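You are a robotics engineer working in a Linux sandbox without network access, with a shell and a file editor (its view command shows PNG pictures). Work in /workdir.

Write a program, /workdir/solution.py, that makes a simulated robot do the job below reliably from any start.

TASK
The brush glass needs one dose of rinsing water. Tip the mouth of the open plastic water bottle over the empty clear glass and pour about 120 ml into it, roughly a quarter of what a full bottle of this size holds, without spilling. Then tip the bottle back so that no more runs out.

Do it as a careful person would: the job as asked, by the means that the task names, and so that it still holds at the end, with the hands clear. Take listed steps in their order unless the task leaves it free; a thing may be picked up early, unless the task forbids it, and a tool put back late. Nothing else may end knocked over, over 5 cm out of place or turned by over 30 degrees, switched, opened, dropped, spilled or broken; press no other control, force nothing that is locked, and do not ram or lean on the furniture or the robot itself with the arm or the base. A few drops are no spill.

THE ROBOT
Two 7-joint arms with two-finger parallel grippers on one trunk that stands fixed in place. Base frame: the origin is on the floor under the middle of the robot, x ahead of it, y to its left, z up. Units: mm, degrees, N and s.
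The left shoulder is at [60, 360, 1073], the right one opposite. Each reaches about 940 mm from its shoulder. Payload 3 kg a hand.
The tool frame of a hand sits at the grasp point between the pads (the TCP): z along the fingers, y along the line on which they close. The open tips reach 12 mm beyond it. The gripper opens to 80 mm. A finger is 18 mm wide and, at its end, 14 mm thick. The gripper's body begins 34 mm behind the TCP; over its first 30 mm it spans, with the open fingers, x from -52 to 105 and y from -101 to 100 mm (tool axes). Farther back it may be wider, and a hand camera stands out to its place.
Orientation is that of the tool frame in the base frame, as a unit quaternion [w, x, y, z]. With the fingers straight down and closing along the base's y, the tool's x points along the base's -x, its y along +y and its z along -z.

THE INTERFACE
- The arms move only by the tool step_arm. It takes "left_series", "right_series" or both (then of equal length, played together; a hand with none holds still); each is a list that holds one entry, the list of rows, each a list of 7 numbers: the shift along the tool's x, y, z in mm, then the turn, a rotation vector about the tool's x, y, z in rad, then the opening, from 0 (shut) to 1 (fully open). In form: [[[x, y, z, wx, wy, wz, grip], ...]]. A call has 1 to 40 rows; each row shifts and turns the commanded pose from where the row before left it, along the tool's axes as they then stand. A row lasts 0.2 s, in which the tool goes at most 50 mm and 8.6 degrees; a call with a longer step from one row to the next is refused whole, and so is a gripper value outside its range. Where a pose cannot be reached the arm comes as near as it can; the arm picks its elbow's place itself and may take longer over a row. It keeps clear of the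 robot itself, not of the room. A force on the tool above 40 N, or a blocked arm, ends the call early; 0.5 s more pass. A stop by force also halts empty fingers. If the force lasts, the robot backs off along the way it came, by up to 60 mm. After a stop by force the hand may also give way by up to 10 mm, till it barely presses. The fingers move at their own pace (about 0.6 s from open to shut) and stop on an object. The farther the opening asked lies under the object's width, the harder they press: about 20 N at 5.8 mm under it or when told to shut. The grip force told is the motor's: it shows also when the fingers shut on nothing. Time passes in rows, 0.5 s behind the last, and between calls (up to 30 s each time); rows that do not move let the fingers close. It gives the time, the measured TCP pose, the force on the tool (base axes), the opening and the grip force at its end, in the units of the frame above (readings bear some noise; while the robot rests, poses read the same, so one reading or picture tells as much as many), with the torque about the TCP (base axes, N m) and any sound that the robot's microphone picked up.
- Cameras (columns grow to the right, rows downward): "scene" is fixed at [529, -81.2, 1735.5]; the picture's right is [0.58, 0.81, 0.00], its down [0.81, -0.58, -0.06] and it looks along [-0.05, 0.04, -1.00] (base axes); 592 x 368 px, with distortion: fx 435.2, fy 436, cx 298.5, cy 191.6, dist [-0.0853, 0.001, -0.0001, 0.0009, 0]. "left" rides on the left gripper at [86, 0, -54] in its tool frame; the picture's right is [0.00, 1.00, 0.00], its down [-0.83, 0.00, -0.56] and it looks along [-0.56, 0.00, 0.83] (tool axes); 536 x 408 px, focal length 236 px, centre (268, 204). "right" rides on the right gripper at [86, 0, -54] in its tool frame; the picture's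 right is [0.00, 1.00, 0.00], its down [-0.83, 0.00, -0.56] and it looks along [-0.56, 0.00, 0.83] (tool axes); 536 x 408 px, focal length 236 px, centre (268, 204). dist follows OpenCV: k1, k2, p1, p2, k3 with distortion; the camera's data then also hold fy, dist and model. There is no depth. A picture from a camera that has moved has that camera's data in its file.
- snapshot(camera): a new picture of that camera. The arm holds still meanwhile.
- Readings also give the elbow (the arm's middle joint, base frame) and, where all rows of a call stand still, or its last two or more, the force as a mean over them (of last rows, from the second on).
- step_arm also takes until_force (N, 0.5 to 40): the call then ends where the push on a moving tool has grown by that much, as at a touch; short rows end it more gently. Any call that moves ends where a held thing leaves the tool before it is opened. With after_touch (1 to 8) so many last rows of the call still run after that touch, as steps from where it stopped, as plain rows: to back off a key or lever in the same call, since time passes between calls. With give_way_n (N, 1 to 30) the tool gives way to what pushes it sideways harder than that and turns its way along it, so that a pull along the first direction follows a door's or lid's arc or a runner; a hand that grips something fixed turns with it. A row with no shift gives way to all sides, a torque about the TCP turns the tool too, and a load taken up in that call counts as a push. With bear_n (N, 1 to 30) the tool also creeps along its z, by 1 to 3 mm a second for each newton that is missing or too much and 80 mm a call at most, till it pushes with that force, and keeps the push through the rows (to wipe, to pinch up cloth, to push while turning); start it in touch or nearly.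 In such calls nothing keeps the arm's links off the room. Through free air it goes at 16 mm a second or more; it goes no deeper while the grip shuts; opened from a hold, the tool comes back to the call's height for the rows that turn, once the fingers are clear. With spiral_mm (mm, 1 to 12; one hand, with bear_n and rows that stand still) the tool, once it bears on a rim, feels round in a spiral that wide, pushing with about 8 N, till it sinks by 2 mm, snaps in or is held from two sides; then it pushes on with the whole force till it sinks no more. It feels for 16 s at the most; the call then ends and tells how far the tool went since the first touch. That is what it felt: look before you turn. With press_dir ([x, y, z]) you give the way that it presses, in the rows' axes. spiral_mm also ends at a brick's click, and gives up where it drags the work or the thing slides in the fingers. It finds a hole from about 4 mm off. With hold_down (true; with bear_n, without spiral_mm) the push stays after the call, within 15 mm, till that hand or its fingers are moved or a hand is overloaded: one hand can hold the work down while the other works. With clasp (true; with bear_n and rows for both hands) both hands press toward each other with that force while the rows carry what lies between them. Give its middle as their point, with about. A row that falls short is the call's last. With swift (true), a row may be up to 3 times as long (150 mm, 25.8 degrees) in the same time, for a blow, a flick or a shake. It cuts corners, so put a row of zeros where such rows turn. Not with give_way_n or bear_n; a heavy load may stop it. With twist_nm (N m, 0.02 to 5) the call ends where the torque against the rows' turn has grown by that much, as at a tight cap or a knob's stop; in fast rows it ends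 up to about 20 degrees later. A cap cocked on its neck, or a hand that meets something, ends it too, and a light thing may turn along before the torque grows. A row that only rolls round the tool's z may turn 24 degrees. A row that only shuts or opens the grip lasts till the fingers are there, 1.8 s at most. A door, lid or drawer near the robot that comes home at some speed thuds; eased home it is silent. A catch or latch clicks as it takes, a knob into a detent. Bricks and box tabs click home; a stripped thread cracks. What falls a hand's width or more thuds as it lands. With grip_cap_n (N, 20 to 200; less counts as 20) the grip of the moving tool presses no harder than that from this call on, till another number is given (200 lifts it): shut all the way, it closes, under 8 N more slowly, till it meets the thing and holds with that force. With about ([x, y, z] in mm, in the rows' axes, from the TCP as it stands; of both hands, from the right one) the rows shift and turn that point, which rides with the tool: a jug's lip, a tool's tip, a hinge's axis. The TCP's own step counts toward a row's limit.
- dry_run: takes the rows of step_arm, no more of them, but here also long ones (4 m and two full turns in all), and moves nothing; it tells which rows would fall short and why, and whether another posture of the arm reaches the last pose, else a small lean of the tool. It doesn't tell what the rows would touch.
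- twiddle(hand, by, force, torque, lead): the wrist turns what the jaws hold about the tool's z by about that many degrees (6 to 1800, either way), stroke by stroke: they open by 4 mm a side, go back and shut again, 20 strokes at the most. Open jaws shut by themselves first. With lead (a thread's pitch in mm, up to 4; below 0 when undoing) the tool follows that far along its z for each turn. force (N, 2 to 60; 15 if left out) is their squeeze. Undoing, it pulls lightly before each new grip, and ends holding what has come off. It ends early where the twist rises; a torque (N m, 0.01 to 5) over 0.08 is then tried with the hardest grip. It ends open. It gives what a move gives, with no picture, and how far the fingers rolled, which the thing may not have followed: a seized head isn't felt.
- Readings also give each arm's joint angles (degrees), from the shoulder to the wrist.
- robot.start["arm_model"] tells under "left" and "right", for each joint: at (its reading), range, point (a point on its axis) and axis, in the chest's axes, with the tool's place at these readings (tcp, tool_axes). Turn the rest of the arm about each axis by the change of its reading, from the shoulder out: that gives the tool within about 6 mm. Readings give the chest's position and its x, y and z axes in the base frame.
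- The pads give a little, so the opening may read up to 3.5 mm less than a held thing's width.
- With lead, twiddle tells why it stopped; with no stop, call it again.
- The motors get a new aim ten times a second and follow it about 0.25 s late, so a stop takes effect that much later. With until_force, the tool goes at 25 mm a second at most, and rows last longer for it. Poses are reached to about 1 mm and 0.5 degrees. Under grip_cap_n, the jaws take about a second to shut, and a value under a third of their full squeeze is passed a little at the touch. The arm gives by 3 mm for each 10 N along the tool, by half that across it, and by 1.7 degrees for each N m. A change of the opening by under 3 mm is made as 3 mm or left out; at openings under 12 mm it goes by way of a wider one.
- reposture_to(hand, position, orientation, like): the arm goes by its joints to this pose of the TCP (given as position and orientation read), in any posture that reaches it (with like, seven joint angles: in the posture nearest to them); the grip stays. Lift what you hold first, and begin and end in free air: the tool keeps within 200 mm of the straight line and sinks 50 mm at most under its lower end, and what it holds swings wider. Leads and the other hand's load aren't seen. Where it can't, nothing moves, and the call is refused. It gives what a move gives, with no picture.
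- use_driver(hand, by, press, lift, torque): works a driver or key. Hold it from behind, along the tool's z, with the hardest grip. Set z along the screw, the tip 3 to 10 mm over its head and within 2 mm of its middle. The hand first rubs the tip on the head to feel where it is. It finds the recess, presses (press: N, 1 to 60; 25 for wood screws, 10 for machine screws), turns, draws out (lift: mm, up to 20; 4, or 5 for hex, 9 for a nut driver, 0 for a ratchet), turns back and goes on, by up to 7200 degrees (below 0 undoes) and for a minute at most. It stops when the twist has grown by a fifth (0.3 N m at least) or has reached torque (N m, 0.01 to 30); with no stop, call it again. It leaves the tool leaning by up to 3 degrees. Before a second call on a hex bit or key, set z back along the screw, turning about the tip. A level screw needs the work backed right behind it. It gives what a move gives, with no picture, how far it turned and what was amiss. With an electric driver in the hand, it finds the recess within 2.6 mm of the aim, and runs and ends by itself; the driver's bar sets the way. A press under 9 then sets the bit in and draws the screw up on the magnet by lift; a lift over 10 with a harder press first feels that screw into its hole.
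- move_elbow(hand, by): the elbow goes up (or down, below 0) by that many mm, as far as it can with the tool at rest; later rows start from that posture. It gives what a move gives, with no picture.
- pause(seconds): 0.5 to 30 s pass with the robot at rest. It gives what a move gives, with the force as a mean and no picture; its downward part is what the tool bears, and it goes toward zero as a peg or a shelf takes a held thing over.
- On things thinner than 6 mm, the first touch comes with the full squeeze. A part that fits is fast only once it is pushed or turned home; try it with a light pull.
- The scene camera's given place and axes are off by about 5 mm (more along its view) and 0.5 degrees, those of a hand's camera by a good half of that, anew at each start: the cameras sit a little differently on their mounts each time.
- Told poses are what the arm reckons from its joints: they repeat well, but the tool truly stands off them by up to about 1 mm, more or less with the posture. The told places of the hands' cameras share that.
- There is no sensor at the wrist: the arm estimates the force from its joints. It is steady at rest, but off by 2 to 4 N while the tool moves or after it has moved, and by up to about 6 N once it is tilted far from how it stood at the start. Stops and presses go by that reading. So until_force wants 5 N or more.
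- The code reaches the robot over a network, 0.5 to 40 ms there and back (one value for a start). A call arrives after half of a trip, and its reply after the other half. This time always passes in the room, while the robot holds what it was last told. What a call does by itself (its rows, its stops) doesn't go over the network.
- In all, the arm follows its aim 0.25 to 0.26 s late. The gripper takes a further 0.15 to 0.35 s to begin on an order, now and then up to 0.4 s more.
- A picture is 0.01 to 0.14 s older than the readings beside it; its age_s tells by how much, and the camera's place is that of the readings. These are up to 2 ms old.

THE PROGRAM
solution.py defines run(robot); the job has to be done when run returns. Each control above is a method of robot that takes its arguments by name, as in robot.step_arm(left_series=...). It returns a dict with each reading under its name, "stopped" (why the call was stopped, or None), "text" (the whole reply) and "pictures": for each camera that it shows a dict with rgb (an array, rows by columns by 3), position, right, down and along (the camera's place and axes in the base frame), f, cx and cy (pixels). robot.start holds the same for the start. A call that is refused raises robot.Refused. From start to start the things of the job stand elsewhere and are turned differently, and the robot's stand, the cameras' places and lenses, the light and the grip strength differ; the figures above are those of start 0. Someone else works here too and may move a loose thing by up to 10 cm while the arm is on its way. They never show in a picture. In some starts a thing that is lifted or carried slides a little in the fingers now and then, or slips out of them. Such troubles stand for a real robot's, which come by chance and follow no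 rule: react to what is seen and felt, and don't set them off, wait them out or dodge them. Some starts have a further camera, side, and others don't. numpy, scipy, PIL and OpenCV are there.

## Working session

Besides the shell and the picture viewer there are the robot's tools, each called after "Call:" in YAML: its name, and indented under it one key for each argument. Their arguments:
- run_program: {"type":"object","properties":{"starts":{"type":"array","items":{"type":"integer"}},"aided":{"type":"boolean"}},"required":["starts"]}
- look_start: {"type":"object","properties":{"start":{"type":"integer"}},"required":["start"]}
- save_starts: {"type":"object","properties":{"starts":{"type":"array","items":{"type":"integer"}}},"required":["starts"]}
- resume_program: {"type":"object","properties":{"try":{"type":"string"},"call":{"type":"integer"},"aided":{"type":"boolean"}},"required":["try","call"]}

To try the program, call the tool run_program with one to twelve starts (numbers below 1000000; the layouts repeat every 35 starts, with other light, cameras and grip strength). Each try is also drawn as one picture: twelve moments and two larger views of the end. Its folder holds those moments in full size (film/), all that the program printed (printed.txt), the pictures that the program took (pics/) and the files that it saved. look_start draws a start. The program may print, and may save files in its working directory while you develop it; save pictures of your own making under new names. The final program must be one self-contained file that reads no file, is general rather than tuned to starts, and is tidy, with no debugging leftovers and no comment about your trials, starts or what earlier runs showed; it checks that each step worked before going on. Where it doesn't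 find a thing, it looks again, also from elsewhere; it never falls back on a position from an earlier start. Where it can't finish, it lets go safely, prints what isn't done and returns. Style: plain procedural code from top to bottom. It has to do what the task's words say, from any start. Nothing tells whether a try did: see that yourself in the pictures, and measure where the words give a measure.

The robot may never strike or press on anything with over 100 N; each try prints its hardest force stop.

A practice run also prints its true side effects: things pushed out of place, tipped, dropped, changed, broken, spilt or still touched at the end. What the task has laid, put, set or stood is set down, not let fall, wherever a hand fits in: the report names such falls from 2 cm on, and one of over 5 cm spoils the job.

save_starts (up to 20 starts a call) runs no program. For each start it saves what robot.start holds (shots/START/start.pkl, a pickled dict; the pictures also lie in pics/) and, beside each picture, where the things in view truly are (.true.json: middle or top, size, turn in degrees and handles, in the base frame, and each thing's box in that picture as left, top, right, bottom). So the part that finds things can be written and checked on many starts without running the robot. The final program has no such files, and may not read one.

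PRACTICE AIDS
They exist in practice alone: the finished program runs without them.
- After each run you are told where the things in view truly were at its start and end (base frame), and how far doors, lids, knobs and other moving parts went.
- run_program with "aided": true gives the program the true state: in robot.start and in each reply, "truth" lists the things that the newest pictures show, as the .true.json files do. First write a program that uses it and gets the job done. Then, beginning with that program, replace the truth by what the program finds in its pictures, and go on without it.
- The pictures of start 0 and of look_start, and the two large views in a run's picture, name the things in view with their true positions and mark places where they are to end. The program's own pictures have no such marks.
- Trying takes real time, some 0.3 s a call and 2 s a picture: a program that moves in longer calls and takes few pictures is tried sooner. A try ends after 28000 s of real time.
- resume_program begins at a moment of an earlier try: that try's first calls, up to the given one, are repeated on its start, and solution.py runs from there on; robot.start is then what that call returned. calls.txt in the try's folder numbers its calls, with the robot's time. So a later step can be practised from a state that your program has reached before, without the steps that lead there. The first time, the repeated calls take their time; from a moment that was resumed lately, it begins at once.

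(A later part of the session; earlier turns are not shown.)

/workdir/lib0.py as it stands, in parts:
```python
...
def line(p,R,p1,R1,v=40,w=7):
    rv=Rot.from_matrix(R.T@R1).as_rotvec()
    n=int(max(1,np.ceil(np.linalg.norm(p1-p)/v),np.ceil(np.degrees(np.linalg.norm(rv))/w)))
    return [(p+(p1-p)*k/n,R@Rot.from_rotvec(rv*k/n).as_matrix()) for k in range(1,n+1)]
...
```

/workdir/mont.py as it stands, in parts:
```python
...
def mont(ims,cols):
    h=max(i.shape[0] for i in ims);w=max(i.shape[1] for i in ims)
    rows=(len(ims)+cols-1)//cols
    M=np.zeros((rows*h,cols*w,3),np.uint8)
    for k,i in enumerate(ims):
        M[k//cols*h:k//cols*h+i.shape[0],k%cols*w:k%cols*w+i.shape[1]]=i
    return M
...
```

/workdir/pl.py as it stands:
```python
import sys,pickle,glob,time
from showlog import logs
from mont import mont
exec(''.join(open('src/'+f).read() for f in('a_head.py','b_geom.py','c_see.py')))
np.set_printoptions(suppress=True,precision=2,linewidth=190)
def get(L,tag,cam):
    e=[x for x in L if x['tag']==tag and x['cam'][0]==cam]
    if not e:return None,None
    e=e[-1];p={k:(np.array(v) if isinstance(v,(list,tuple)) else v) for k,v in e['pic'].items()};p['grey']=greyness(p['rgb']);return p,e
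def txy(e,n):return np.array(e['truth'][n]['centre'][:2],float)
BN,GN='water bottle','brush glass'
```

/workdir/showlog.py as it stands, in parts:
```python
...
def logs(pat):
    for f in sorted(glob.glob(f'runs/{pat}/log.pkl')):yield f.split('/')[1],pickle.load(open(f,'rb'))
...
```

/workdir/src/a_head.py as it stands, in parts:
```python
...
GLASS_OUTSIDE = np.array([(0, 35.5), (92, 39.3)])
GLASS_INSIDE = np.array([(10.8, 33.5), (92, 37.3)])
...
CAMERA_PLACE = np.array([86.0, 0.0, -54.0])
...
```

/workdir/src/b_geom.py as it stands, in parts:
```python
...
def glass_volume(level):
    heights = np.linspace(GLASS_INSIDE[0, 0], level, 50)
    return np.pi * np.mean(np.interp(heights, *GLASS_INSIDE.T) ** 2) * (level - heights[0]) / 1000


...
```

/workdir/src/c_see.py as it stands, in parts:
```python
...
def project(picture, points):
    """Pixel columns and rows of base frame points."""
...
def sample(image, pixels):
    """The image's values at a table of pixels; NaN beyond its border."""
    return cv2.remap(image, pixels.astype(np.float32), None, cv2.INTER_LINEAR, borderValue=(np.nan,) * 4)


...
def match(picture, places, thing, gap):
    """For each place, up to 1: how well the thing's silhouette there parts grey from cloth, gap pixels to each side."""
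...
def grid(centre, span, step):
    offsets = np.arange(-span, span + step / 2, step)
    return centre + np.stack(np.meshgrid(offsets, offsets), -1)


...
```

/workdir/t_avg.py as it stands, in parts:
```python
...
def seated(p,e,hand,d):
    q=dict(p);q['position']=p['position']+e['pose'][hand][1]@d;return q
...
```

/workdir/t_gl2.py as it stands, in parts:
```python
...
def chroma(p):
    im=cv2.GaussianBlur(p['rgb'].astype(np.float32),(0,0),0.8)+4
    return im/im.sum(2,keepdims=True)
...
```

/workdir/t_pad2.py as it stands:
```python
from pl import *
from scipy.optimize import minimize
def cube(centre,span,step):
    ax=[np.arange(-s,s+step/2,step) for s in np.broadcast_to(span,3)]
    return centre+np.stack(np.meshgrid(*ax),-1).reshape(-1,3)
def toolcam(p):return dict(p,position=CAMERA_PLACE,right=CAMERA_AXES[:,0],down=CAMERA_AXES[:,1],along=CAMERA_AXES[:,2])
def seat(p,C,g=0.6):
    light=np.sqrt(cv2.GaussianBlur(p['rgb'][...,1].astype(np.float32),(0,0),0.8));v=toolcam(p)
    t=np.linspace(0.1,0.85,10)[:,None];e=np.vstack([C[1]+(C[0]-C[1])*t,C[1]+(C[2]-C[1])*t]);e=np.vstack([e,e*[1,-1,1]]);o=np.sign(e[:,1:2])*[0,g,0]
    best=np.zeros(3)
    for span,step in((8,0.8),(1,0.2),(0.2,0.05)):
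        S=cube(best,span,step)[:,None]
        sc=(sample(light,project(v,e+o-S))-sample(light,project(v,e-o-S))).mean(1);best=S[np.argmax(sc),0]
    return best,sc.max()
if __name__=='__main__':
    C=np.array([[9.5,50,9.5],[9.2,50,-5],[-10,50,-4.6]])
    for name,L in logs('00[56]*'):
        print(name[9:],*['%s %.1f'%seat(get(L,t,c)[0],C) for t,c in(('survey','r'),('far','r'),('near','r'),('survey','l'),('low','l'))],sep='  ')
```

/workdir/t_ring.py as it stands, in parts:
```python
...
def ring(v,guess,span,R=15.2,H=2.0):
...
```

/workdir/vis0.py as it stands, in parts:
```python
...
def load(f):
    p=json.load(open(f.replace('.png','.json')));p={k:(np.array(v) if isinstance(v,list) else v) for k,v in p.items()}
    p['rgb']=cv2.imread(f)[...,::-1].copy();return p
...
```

View /workdir/viz/s.png

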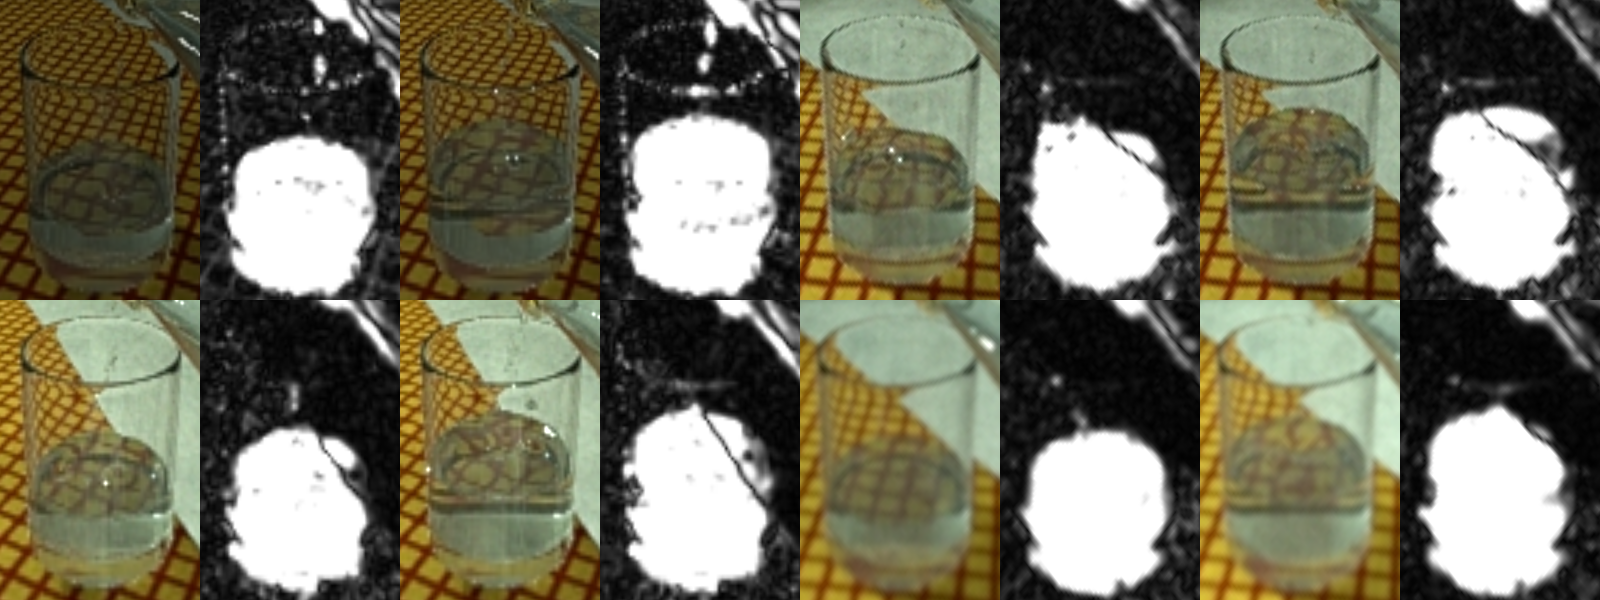

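```bash
cd /workdir && cat > t_gl3.py <<'E'
from t_gl2 import *
GLA=dict(shape=GLASS_OUTSIDE,grey=0.05,solid=0.4)
def arc_px(p,places,h,r,ang):
    a=np.radians(ang)+np.arctan2(*(places-p['position'][:2]).T[::-1])[:,None]
    px=project(p,np.stack([places[:,:1]+r*np.cos(a),places[:,1:]+r*np.sin(a),np.broadcast_to(760+h,a.shape)],-1))
    t=np.gradient(px,axis=1);return px,t[...,::-1]*[-1,1]/np.linalg.norm(t,axis=2,keepdims=True)
def ridge(p,places,which=(1,1)):
    L=np.log(cv2.GaussianBlur(p['rgb'][...,0].astype(np.float32),(0,0),0.7)+10);tot=0
    for w,(h,r,ang) in zip(which,((91.5,38.3,np.linspace(-177,177,60)),(9.3,33.0,np.linspace(-80,80,30)))):
        px,n=arc_px(p,places,h,r,ang)
        tot=tot+w*np.nan_to_num(np.clip((sample(L,px+2*n)+sample(L,px-2*n))/2-sample(L,px),-.3,.3)).mean(1)
    return tot
def refine(p,G0,which):
    P=grid(G0,12,1).reshape(-1,2);m=match(p,P,GLA,2);G1=P[np.argmax(m)]
    P=grid(G1,8,0.4).reshape(-1,2);s=ridge(p,P,which);return G1,m.max(),P[np.argmax(s)],s.max()
def glass_level(p,ref,G,cap):
    cov=np.minimum(np.linalg.norm(chroma(p)-chroma(ref),axis=2),cap)/cap
    hs=np.arange(12,85,0.25)[:,None]
    px,n=arc_px(p,np.tile(G,(len(hs),1)),hs,np.interp(hs,*GLASS_INSIDE.T),np.linspace(-62,62,40))
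    sc=sum((sample(cov,px-g*n)-sample(cov,px+g*n)).mean(1) for g in(1,2))/2;k=np.argmax(sc)
    return hs[k,0],sc[k]
if __name__=='__main__':
  E={};V=[]
  for name,L in logs('00[567]*'):
    if '257' in name:continue
    d=seat(get(L,'survey','l')[0],C)[0]
    for t in('high2','low','t66'):
        p,e=get(L,t,'l')
        if p is None:continue
        p=seated(p,e,'left',d);G=txy(e,GN);u=G-p['position'][:2];u/=np.linalg.norm(u);M=np.array([u,[-u[1],u[0]]])
        for w in((1,1),(1,0),(0,1)):
            G1,m,G2,s=refine(p,G,w);E.setdefault((t,w),[]).append([*(M@(G1-G)),m,*(M@(G2-G)),s])
    ref=p;row=[]
    for w in((1,1),(0,1)):
      G2=refine(ref,G,w)[2]
      for t in('t83 c','back66'):
        p,e=get(L,t,'l');p=seated(p,e,'left',d);row+=[glass_volume(glass_level(p,ref,G2,c)[0]) for c in(0.1,0.2)]
    V.append(row)
  for k,a in E.items():a=np.array(a);print(k,a.mean(0),a.std(0),a.min(0)[[2,5]],np.abs(a).max(0)[[0,1,3,4]])
  V=np.array(V);print(V.mean(0),V.std(0));print(V[:,3].round(),V[:,7].round(),sep='\n')
E
python3 t_gl3.py
```

```text
('low', (1, 1)) [-3.87  0.25  0.35 -1.31  0.68  0.3 ] [5.01 2.82 0.08 2.61 1.51 0.08] [0.22 0.08] [15.47  5.51  6.12  6.74]
('low', (1, 0)) [-3.87  0.25  0.35 -1.06  1.08  0.13] [5.01 2.82 0.08 3.89 3.06 0.04] [0.22 0.02] [15.47  5.51 12.56 15.17]
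('low', (0, 1)) [-3.87  0.25  0.35 -1.27  0.83  0.17] [5.01 2.82 0.08 2.5  1.52 0.04] [0.22 0.06] [15.47  5.51  5.76  6.74]
('t66', (1, 1)) [-4.07  0.66  0.33 -0.95  1.23  0.28] [5.82 3.   0.07 4.85 2.7  0.09] [0.22 0.04] [14.55  5.75 16.46 11.7 ]
('t66', (1, 0)) [-4.07  0.66  0.33 -1.36  1.13  0.12] [5.82 3.   0.07 3.76 3.04 0.04] [0.22 0.02] [14.55  5.75  7.61 13.54]
('t66', (0, 1)) [-4.07  0.66  0.33 -0.42  1.47  0.17] [5.82 3.   0.07 6.01 2.58 0.06] [0.22 0.03] [14.55  5.75 19.45  8.74]
('high2', (1, 1)) [-0.39 -2.85  0.42 -2.16  0.72  0.24] [4.58 2.3  0.07 1.81 1.59 0.04] [0.31 0.14] [9.05 6.91 5.74 6.4 ]
('high2', (1, 0)) [-0.39 -2.85  0.42 -1.97  0.73  0.16] [4.58 2.3  0.07 1.86 1.66 0.03] [0.31 0.1 ] [9.05 6.91 5.35 6.71]
('high2', (0, 1)) [-0.39 -2.85  0.42 -2.54  0.77  0.09] [4.58 2.3  0.07 2.53 3.08 0.02] [0.31 0.05] [9.05 6.91 9.08 6.4 ]
[106.04 101.61 104.39 100.01 104.61 100.5  103.16  98.93] [18.94 18.16 11.19 11.26 20.4  20.07 13.88 13.76]
[100. 106.  99. 102. 113.  95.  99. 108.  86.  96. 102.  58.  98. 100. 102. 103.  97. 106. 111. 106. 104. 100.  83. 117. 109.]
[ 98. 109.  99. 103. 113.  95.  99. 108.  61.  97. 101.  56.  98.  98. 102. 103.  97. 106. 112. 106. 105.  99.  84. 117. 108.]
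```

```bash
cd /workdir && cat > t_pad3.py <<'E'
from t_ring import *
ims=[]
for name,L in logs('00[56]_start[0278]'):
    for t in('survey','low'):
        p=get(L,t,'l')[0];d,s=seat(p,C);v=toolcam(p)
        im=np.clip(p['rgb'][...,::-1]*1.8,0,255).astype(np.uint8);im=cv2.resize(im,None,fx=3,fy=3)
        for sg in(1,-1):cv2.polylines(im,[((project(v,C*[1,sg,1]-d)+.5)*3).astype(np.int32)],False,(0,0,255))
        ims.append(np.hstack([im[750:1050,300:600],im[750:1050,1008:1308]]))
cv2.imwrite('viz/s.png',mont(ims,2))
E
python3 t_pad3.py
```

```text
(no output)
```

View /workdir/viz/s.png

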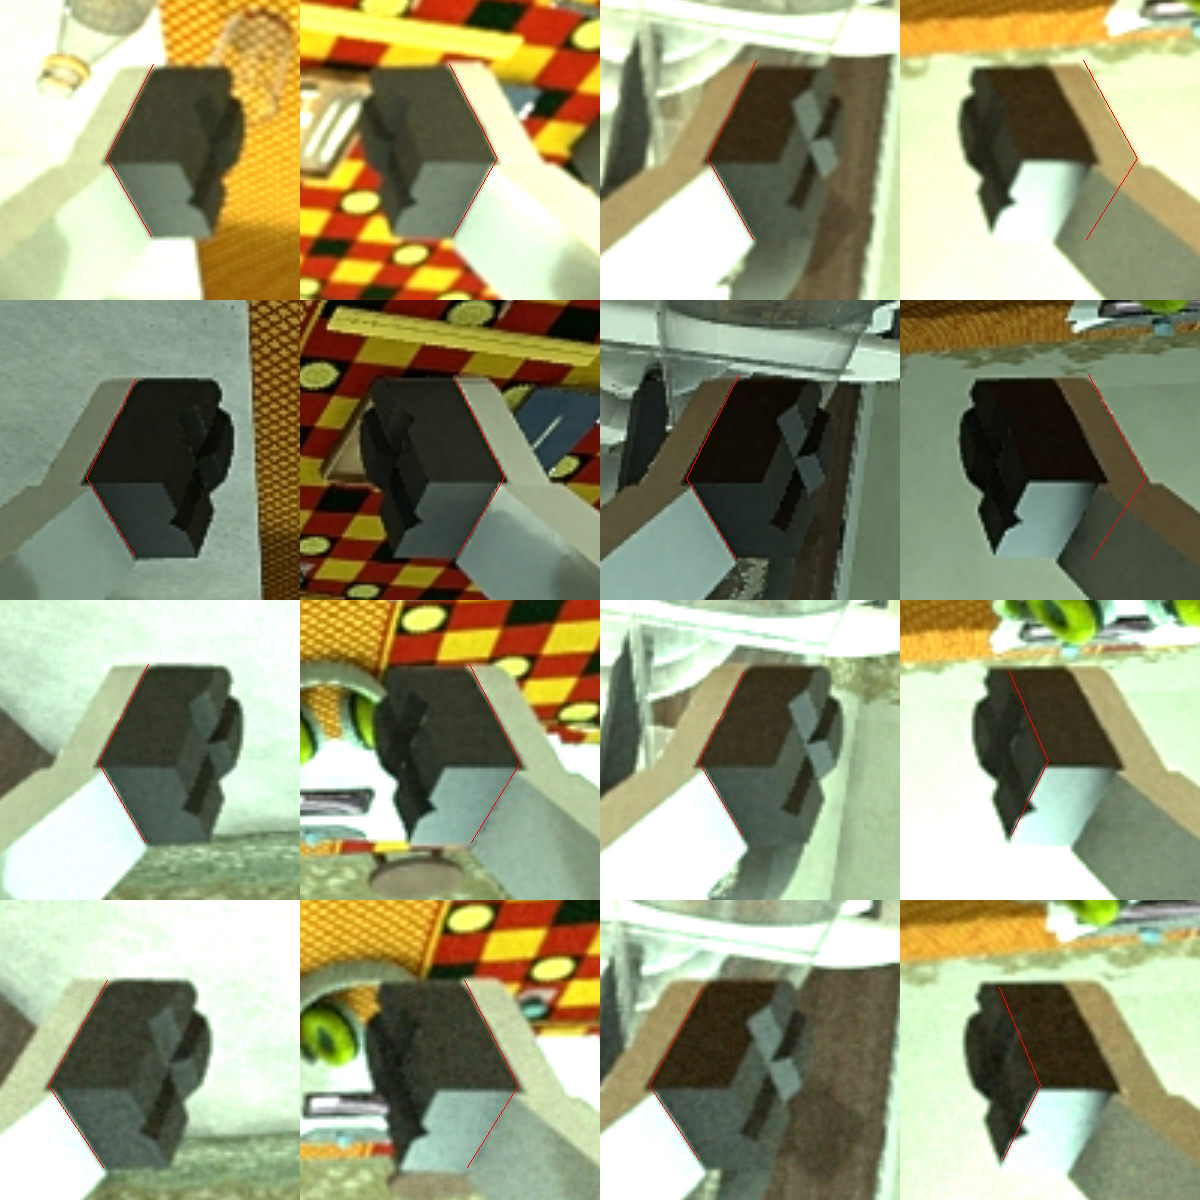

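```bash
cd /workdir && ls runs/007_start40/pics | head -5; cat runs/007_start40/pics/000_left.json; cat > t_gl4.py <<'E'
from t_gl3 import *
from vis0 import load
def seat2(ps,g=0.6):
    light=sum(np.log(cv2.GaussianBlur(p['rgb'][...,1].astype(np.float32),(0,0),0.8)+10) for p in ps)/len(ps);v=toolcam(ps[0])
    t=np.linspace(0.1,0.85,10)[:,None];e=np.vstack([C[1]+(C[0]-C[1])*t,C[1]+(C[2]-C[1])*t]);e=np.vstack([e,e*[1,-1,1]]);o=np.sign(e[:,1:2])*[0,g,0]
    best=np.zeros(3)
    for span,step in((9,0.6),(0.8,0.1)):
        S=cube(best,span,step)[:,None]
        sc=(sample(light,project(v,e+o-S))-sample(light,project(v,e-o-S))).mean(1);best=S[np.argmax(sc),0]
    return best,sc.max()
if __name__=='__main__':
  for name,L in logs('00[567]*'):
    row=[]
    for c,h in(('l','left'),('r','right')):
        p0=load(f'runs/{name}/pics/000_{h}.png');p1=get(L,'survey',c)[0]
        a,b,c2=seat2([p0]),seat2([p1]),seat2([p0,p1]);row.append('%s %.2f  d0 %.1f %.2f d1 %.1f %.2f'%(c2[0].round(1),c2[1],np.abs(a[0]-c2[0]).max(),a[1],np.abs(b[0]-c2[0]).max(),b[1]))
    print(name[9:],*row,sep=' | ')
E
python3 t_gl4.py
```

```text
000_left.json
000_left.png
000_right.json
000_right.png
000_scene.json
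{"position": [495.9, 285.5, 1222.0], "right": [0.002, 1.0, -0.0002], "down": [0.8271, -0.0016, 0.5621], "along": [0.5621, -0.0012, -0.8271], "f": 235.6, "cx": 268.0, "cy": 204.0, "age_s": 0.017}0 | [ 3.7 -0.3 -3.5] 0.67  d0 0.0 0.65 d1 0.1 0.70 | [1.4 2.4 3.8] 0.78  d0 0.0 0.75 d1 0.1 0.81
15 | [-4.3  0.6  1.6] 0.68  d0 0.0 0.67 d1 0.1 0.70 | [ 4.1  0.6 -2.3] 0.79  d0 0.1 0.75 d1 0.1 0.83
2 | [ 2.8  0.6 -0.3] 0.84  d0 0.1 0.82 d1 0.0 0.87 | [ 4.7  0.6 -6.2] 0.67  d0 0.2 0.64 d1 0.0 0.70
4 | [2.2 4.3 1. ] 0.70  d0 0.1 0.68 d1 0.1 0.73 | [-1.7  3.6  1.4] 0.71  d0 0.1 0.69 d1 0.1 0.73
11 | [ 0.7  0.3 -6. ] 0.72  d0 0.0 0.75 d1 0.2 0.69 | [ 0.5  0.6 -0.8] 0.78  d0 0.1 0.67 d1 0.1 0.89
13 | [ 1.8  1.3 -0.6] 0.68  d0 0.1 0.68 d1 0.1 0.68 | [2.2 2.1 2.4] 0.75  d0 0.1 0.67 d1 0.1 0.84
17 | [ 3.2  0.6 -2.5] 0.69  d0 7.9 0.80 d1 0.2 0.70 | [-0.4  2.1  5. ] 0.90  d0 0.1 0.81 d1 0.0 0.99
22 | [ 3.7 -1.5 -2.3] 0.73  d0 0.0 0.75 d1 0.2 0.72 | [-1.6 -0.   0.2] 0.81  d0 0.1 0.72 d1 0.1 0.90
26 | [0.7 1.9 0.3] 0.74  d0 0.0 0.78 d1 0.0 0.71 | [ 6.9 -0.8 -4.9] 0.73  d0 0.1 0.65 d1 0.1 0.82
29 | [ 3.6 -1.6 -6. ] 0.68  d0 0.0 0.69 d1 0.1 0.66 | [ 1.9 -1.1  0.4] 0.80  d0 0.2 0.71 d1 0.0 0.90
3 | [ 0.4 -0.4 -3. ] 0.61  d0 0.0 0.63 d1 0.1 0.59 | [ 0.2 -2.  -3.2] 0.83  d0 0.1 0.74 d1 0.0 0.93
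32 | [ 5.9  2.7 -6.5] 0.70  d0 0.0 0.74 d1 0.0 0.66 | [ 1.1 -0.6 -1.1] 0.81  d0 0.1 0.71 d1 0.1 0.91
6 | [2.6 1.4 1.3] 0.71  d0 0.1 0.74 d1 0.0 0.68 | [-0.2  0.6  5.3] 0.74  d0 0.1 0.68 d1 0.0 0.81
7 | [ 1.  -1.2 -1.2] 0.72  d0 0.0 0.75 d1 0.0 0.68 | [ 1.4  3.7 -2.9] 0.90  d0 0.1 0.82 d1 0.0 0.99
8 | [-1.   1.9  3. ] 0.68  d0 0.1 0.71 d1 0.0 0.65 | [ 4.5  3.1 -0.1] 0.87  d0 0.0 0.79 d1 0.0 0.95
9 | [-0.6 -2.2 -3.4] 0.65  d0 0.0 0.67 d1 7.3 0.60 | [-4.3  0.4  7.2] 0.70  d0 0.1 0.64 d1 0.0 0.78
1031 | [ 1.1 -2.4  1.1] 0.76  d0 0.1 0.78 d1 0.1 0.74 | [ 2.5 -1.5 -4.8] 0.78  d0 0.2 0.68 d1 0.0 0.89
115 | [ 3.9  1.5 -4.7] 0.67  d0 0.0 0.69 d1 0.0 0.65 | [-1.   2.5 -0.8] 0.78  d0 0.1 0.69 d1 0.1 0.87
123456 | [ 1.   2.8 -1.7] 0.66  d0 0.0 0.67 d1 7.6 0.62 | [ 1.3 -4.9  0.1] 0.65  d0 0.2 0.58 d1 0.1 0.75
20021 | [ 1.2 -1.1 -3.1] 0.69  d0 0.1 0.70 d1 0.0 0.69 | [ 1.5 -0.6 -1.5] 0.78  d0 0.1 0.70 d1 0.0 0.87
257 | [ 0.8 -0.   4.4] 0.80  d0 0.0 0.84 d1 0.2 0.77 | [ 0.8 -2.  -5.4] 0.79  d0 0.0 0.70 d1 0.1 0.88
300018 | [-3.4  0.3  4.1] 0.73  d0 0.1 0.74 d1 0.1 0.72 | [ 0.3  1.2 -4.3] 0.73  d0 0.0 0.65 d1 0.1 0.81
40 | [ 6.3  0.8 -0.2] 0.69  d0 0.1 0.72 d1 0.2 0.68 | [ 0.5 -0.1  0.4] 0.91  d0 0.1 0.82 d1 0.0 1.00
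5004 | [ 1.1  0.8 -3.1] 0.75  d0 0.1 0.77 d1 0.1 0.73 | [1.6 1.7 1.3] 0.81  d0 0.1 0.72 d1 0.0 0.90
654321 | [ 3.1 -1.1 -0.8] 0.63  d0 0.2 0.65 d1 0.2 0.63 | [ 0.9 -0.9 -0.6] 0.65  d0 0.3 0.58 d1 0.1 0.73
77777 | [ 2.4 -1.2 -4.8] 0.60  d0 0.0 0.62 d1 0.1 0.57 | [-1.  -0.5  0.9] 0.88  d0 6.9 0.73 d1 0.1 0.97
```

```bash
cd /workdir && cat > t_gl5.py <<'E'
from t_gl4 import *
import os
def data():
    out=[]
    for name,L in logs('00[567]*'):
        if '257' in name:continue
        D={h:seat2([load(f'runs/{name}/pics/000_{h}.png'),get(L,'survey',h[0])[0]])[0] for h in('left','right')};P={}
        for t,c in [('survey','l'),('survey','r'),('survey','s'),('over','r'),('far','r'),('near','r'),('gripped','r'),('park','l'),('high','l'),('high2','l'),('low','l'),('t66','l'),('t83 c','l'),('back66','l'),('after far','r')]:
            p,e=get(L,t,c)
            if p is None:continue
            h={'l':'left','r':'right'}.get(c)
            P[t,c]=seated(p,e,h,D[h]) if h else p
        out.append((name,P,txy(L[0],BN) if BN in L[0]['truth'] else txy(L[2],BN),txy(L[2],GN)))
    return out
if not os.path.exists('viz/data.pkl'):pickle.dump(data(),open('viz/data.pkl','wb'))
DATA=pickle.load(open('viz/data.pkl','rb'))
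if __name__=='__main__':
  E={}
  for name,P,B,G in DATA:
    for key in(('survey','l'),('survey','r'),('high2','l'),('low','l'),('t66','l')):
        if key not in P:continue
        p=P[key];u=G-p['position'][:2];u/=np.linalg.norm(u);M=np.array([u,[-u[1],u[0]]])
        Q=grid(G,24,1).reshape(-1,2);r=ridge(p,Q);m=match(p,Q,GLA,2)
        for w in(0,0.3,1):
            s=r+w*m;k=np.argmax(s);E.setdefault((key,w),[]).append([*(M@(Q[k]-G)),s[k],s[np.linalg.norm(Q-Q[k],axis=1)>12].max()])
  for k,a in E.items():a=np.array(a);print(k,a.mean(0),a.std(0)[:2],np.abs(a).max(0)[:2],'min',a[:,2].min().round(2),'margin',(a[:,2]-a[:,3]).min().round(2))
E
python3 t_gl5.py
```

```text
(('survey', 'l'), 0) [-1.83  1.66  0.15  0.07] [4.65 7.84] [15.03 33.73] min 0.06 margin 0.0
(('survey', 'l'), 0.3) [-1.56  1.06  0.28  0.16] [5.2  2.74] [19.21 10.96] min 0.18 margin 0.03
(('survey', 'l'), 1) [-1.48  0.08  0.61  0.44] [5.34 3.81] [19.05 13.56] min 0.4 margin 0.03
(('survey', 'r'), 0) [-1.88 -1.3   0.23  0.09] [2.3  1.92] [6.33 4.38] min 0.1 margin 0.0
(('survey', 'r'), 0.3) [-1.75 -1.25  0.38  0.15] [2.2  1.96] [6.33 4.38] min 0.17 margin 0.05
(('survey', 'r'), 1) [-1.52 -1.47  0.73  0.4 ] [2.37 2.19] [6.41 6.05] min 0.35 margin 0.06
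(('low', 'l'), 0) [-1.44  0.27  0.3   0.07] [2.39 0.98] [5.96 2.13] min 0.18 margin 0.12
(('low', 'l'), 0.3) [-1.64  0.33  0.38  0.11] [2.37 0.94] [6.64 2.13] min 0.22 margin 0.08
(('low', 'l'), 1) [-2.31  0.4   0.57  0.29] [2.67 1.52] [8.78 6.32] min 0.39 margin 0.09
(('t66', 'l'), 0) [-2.26  0.39  0.3   0.07] [2.61 0.88] [6.64 2.14] min 0.17 margin 0.1
(('t66', 'l'), 0.3) [-2.37  0.34  0.37  0.1 ] [2.7  1.04] [6.9  2.14] min 0.22 margin 0.08
(('t66', 'l'), 1) [-2.99  0.6   0.56  0.27] [2.8  1.53] [8.78 6.32] min 0.39 margin 0.09
(('high2', 'l'), 0) [-2.03  0.39  0.24  0.09] [1.91 1.08] [5.8 2.3] min 0.14 margin 0.07
(('high2', 'l'), 0.3) [-2.07  0.1   0.33  0.12] [1.97 0.98] [5.8  1.97] min 0.26 margin 0.14
(('high2', 'l'), 1) [-1.76 -0.85  0.57  0.34] [2.12 1.73] [5.62 5.19] min 0.42 margin 0.04
```

```bash
cd /workdir && cat > t_gl6.py <<'E'
from t_gl5 import *
V=[]
for name,P,B,G in DATA:
    ref=P['t66','l'];row=[]
    for w in((1,1),(0,1),(1,0)):
        Q=grid(G,10,.4).reshape(-1,2);G2=Q[np.argmax(ridge(ref,Q,w)+0.1*match(ref,Q,GLA,2))]
        row+=[glass_volume(glass_level(P[t,'l'],ref,G2,0.2)[0]) for t in('t83 c','back66')]
    V.append(row)
V=np.array(V);print(V.mean(0),V.std(0));print([n[9:] for n,*_ in DATA]);print(V[:,1].round(),V[:,3].round(),V[:,5].round(),sep='\n')
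# level left in the bottle, from the inner ellipse under the label's top
ims=[];acc=[]
for name,L in logs('00[567]*'):
    if '257' in name:continue
    d=seat2([load(f'runs/{name}/pics/000_right.png'),get(L,'survey','r')[0]])[0]
    p,e=get(L,'back0','r');v=toolcam(p);v['position']=CAMERA_PLACE+d;tcp,rot=e['pose']['right'];b=e['truth'][BN]
    f,s=ring(v,rot.T@(np.array(b['centre'])-tcp)+[95,0,0],(3,3,3),15.4)
    hs=np.arange(145,85,-0.2);a=np.radians(np.linspace(150,30,130));r=31.4
    X=f+np.stack([np.broadcast_to(hs[:,None]-201,(len(hs),130)),np.broadcast_to(r*np.cos(a),(len(hs),130)),np.broadcast_to(r*np.sin(a),(len(hs),130))],-1)
    im=np.nan_to_num(sample(p['rgb'].astype(np.float32),project(v,X)));im=np.clip(im/im.mean()*110,0,255)[...,::-1].astype(np.uint8).copy()
    for h in range(90,145,5):y=int((145-h)*5);cv2.line(im,(0,y),(8,y),(255,255,0));h%10 or cv2.putText(im,str(h),(10,y+4),0,.35,(255,255,0))
    cv2.putText(im,name[9:],(50,12),0,.45,(255,255,255));ims.append(im)
cv2.imwrite('viz/s.png',mont(ims,13))
E
python3 t_gl6.py
```

```text
[103.57 102.08 103.31 102.11 103.91  99.34] [16.76  6.65 17.21  6.65 16.46 16.08]
['0', '15', '2', '4', '11', '13', '17', '22', '26', '29', '3', '32', '6', '7', '8', '9', '1031', '115', '123456', '20021', '300018', '40', '5004', '654321', '77777']
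[100. 103.  99. 103. 114.  95. 100. 108. 101.  97. 103.  95.  99. 100. 102. 103.  96. 106. 109. 106. 104. 100.  84. 117. 109.]
[ 99. 107.  99. 103. 114.  96. 100. 108. 101.  97. 101.  96.  98.  99. 101. 104.  97. 107. 108. 106. 105. 100.  84. 117. 108.]
[100.  29.  99. 103. 114.  95.  99. 108. 101.  96. 105.  94.  99. 101. 102. 103.  96. 107. 110. 107. 105. 101.  81. 118. 111.]
```

View /workdir/viz/s.png

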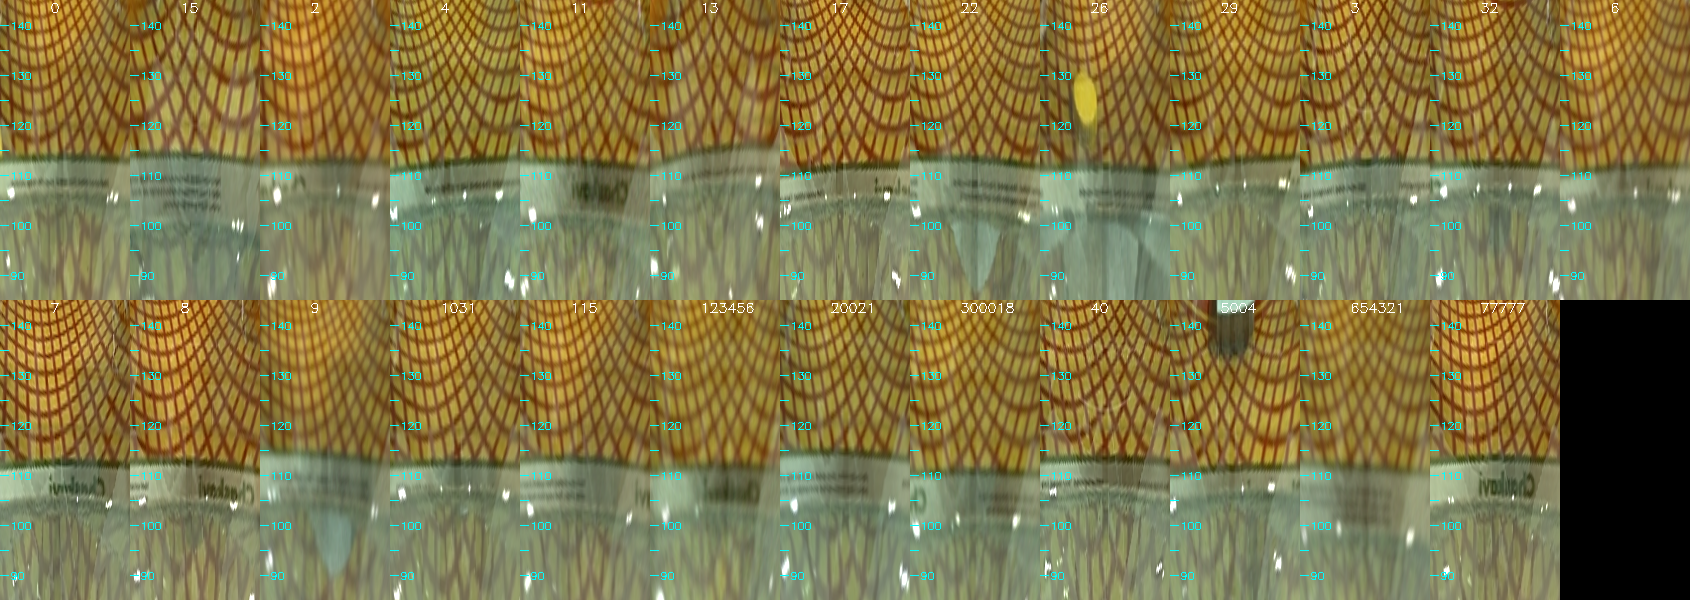

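```bash
cd /workdir && cat > t_gl7.py <<'E'
from t_gl5 import *
ims=[]
for name,P,B,G in DATA:
    ref=P['t66','l'];p=P['t83 c','l']
    if name[9:] in('15','5004'):
        print(name,p['position']-ref['position'],p['along']-ref['along'],ref['rgb'].mean((0,1)),p['rgb'].mean((0,1)))
        cov=np.minimum(np.linalg.norm(chroma(p)-chroma(ref),axis=2),.2)/.2
        ims+=[ref['rgb'][...,::-1],p['rgb'][...,::-1],np.dstack([cov*255]*3).astype(np.uint8)]
cv2.imwrite('viz/s.png',mont(ims,3))
E
python3 t_gl7.py
```

```text
005_start15 [ 0.   0.  -0.1] [-0.  0.  0.] [97.61 93.6  58.81] [92.2  88.38 55.37]
007_start5004 [-0.1  0.1 -0.1] [-0.  0.  0.] [106.98  98.13  59.51] [110.75 101.92  62.2 ]
```

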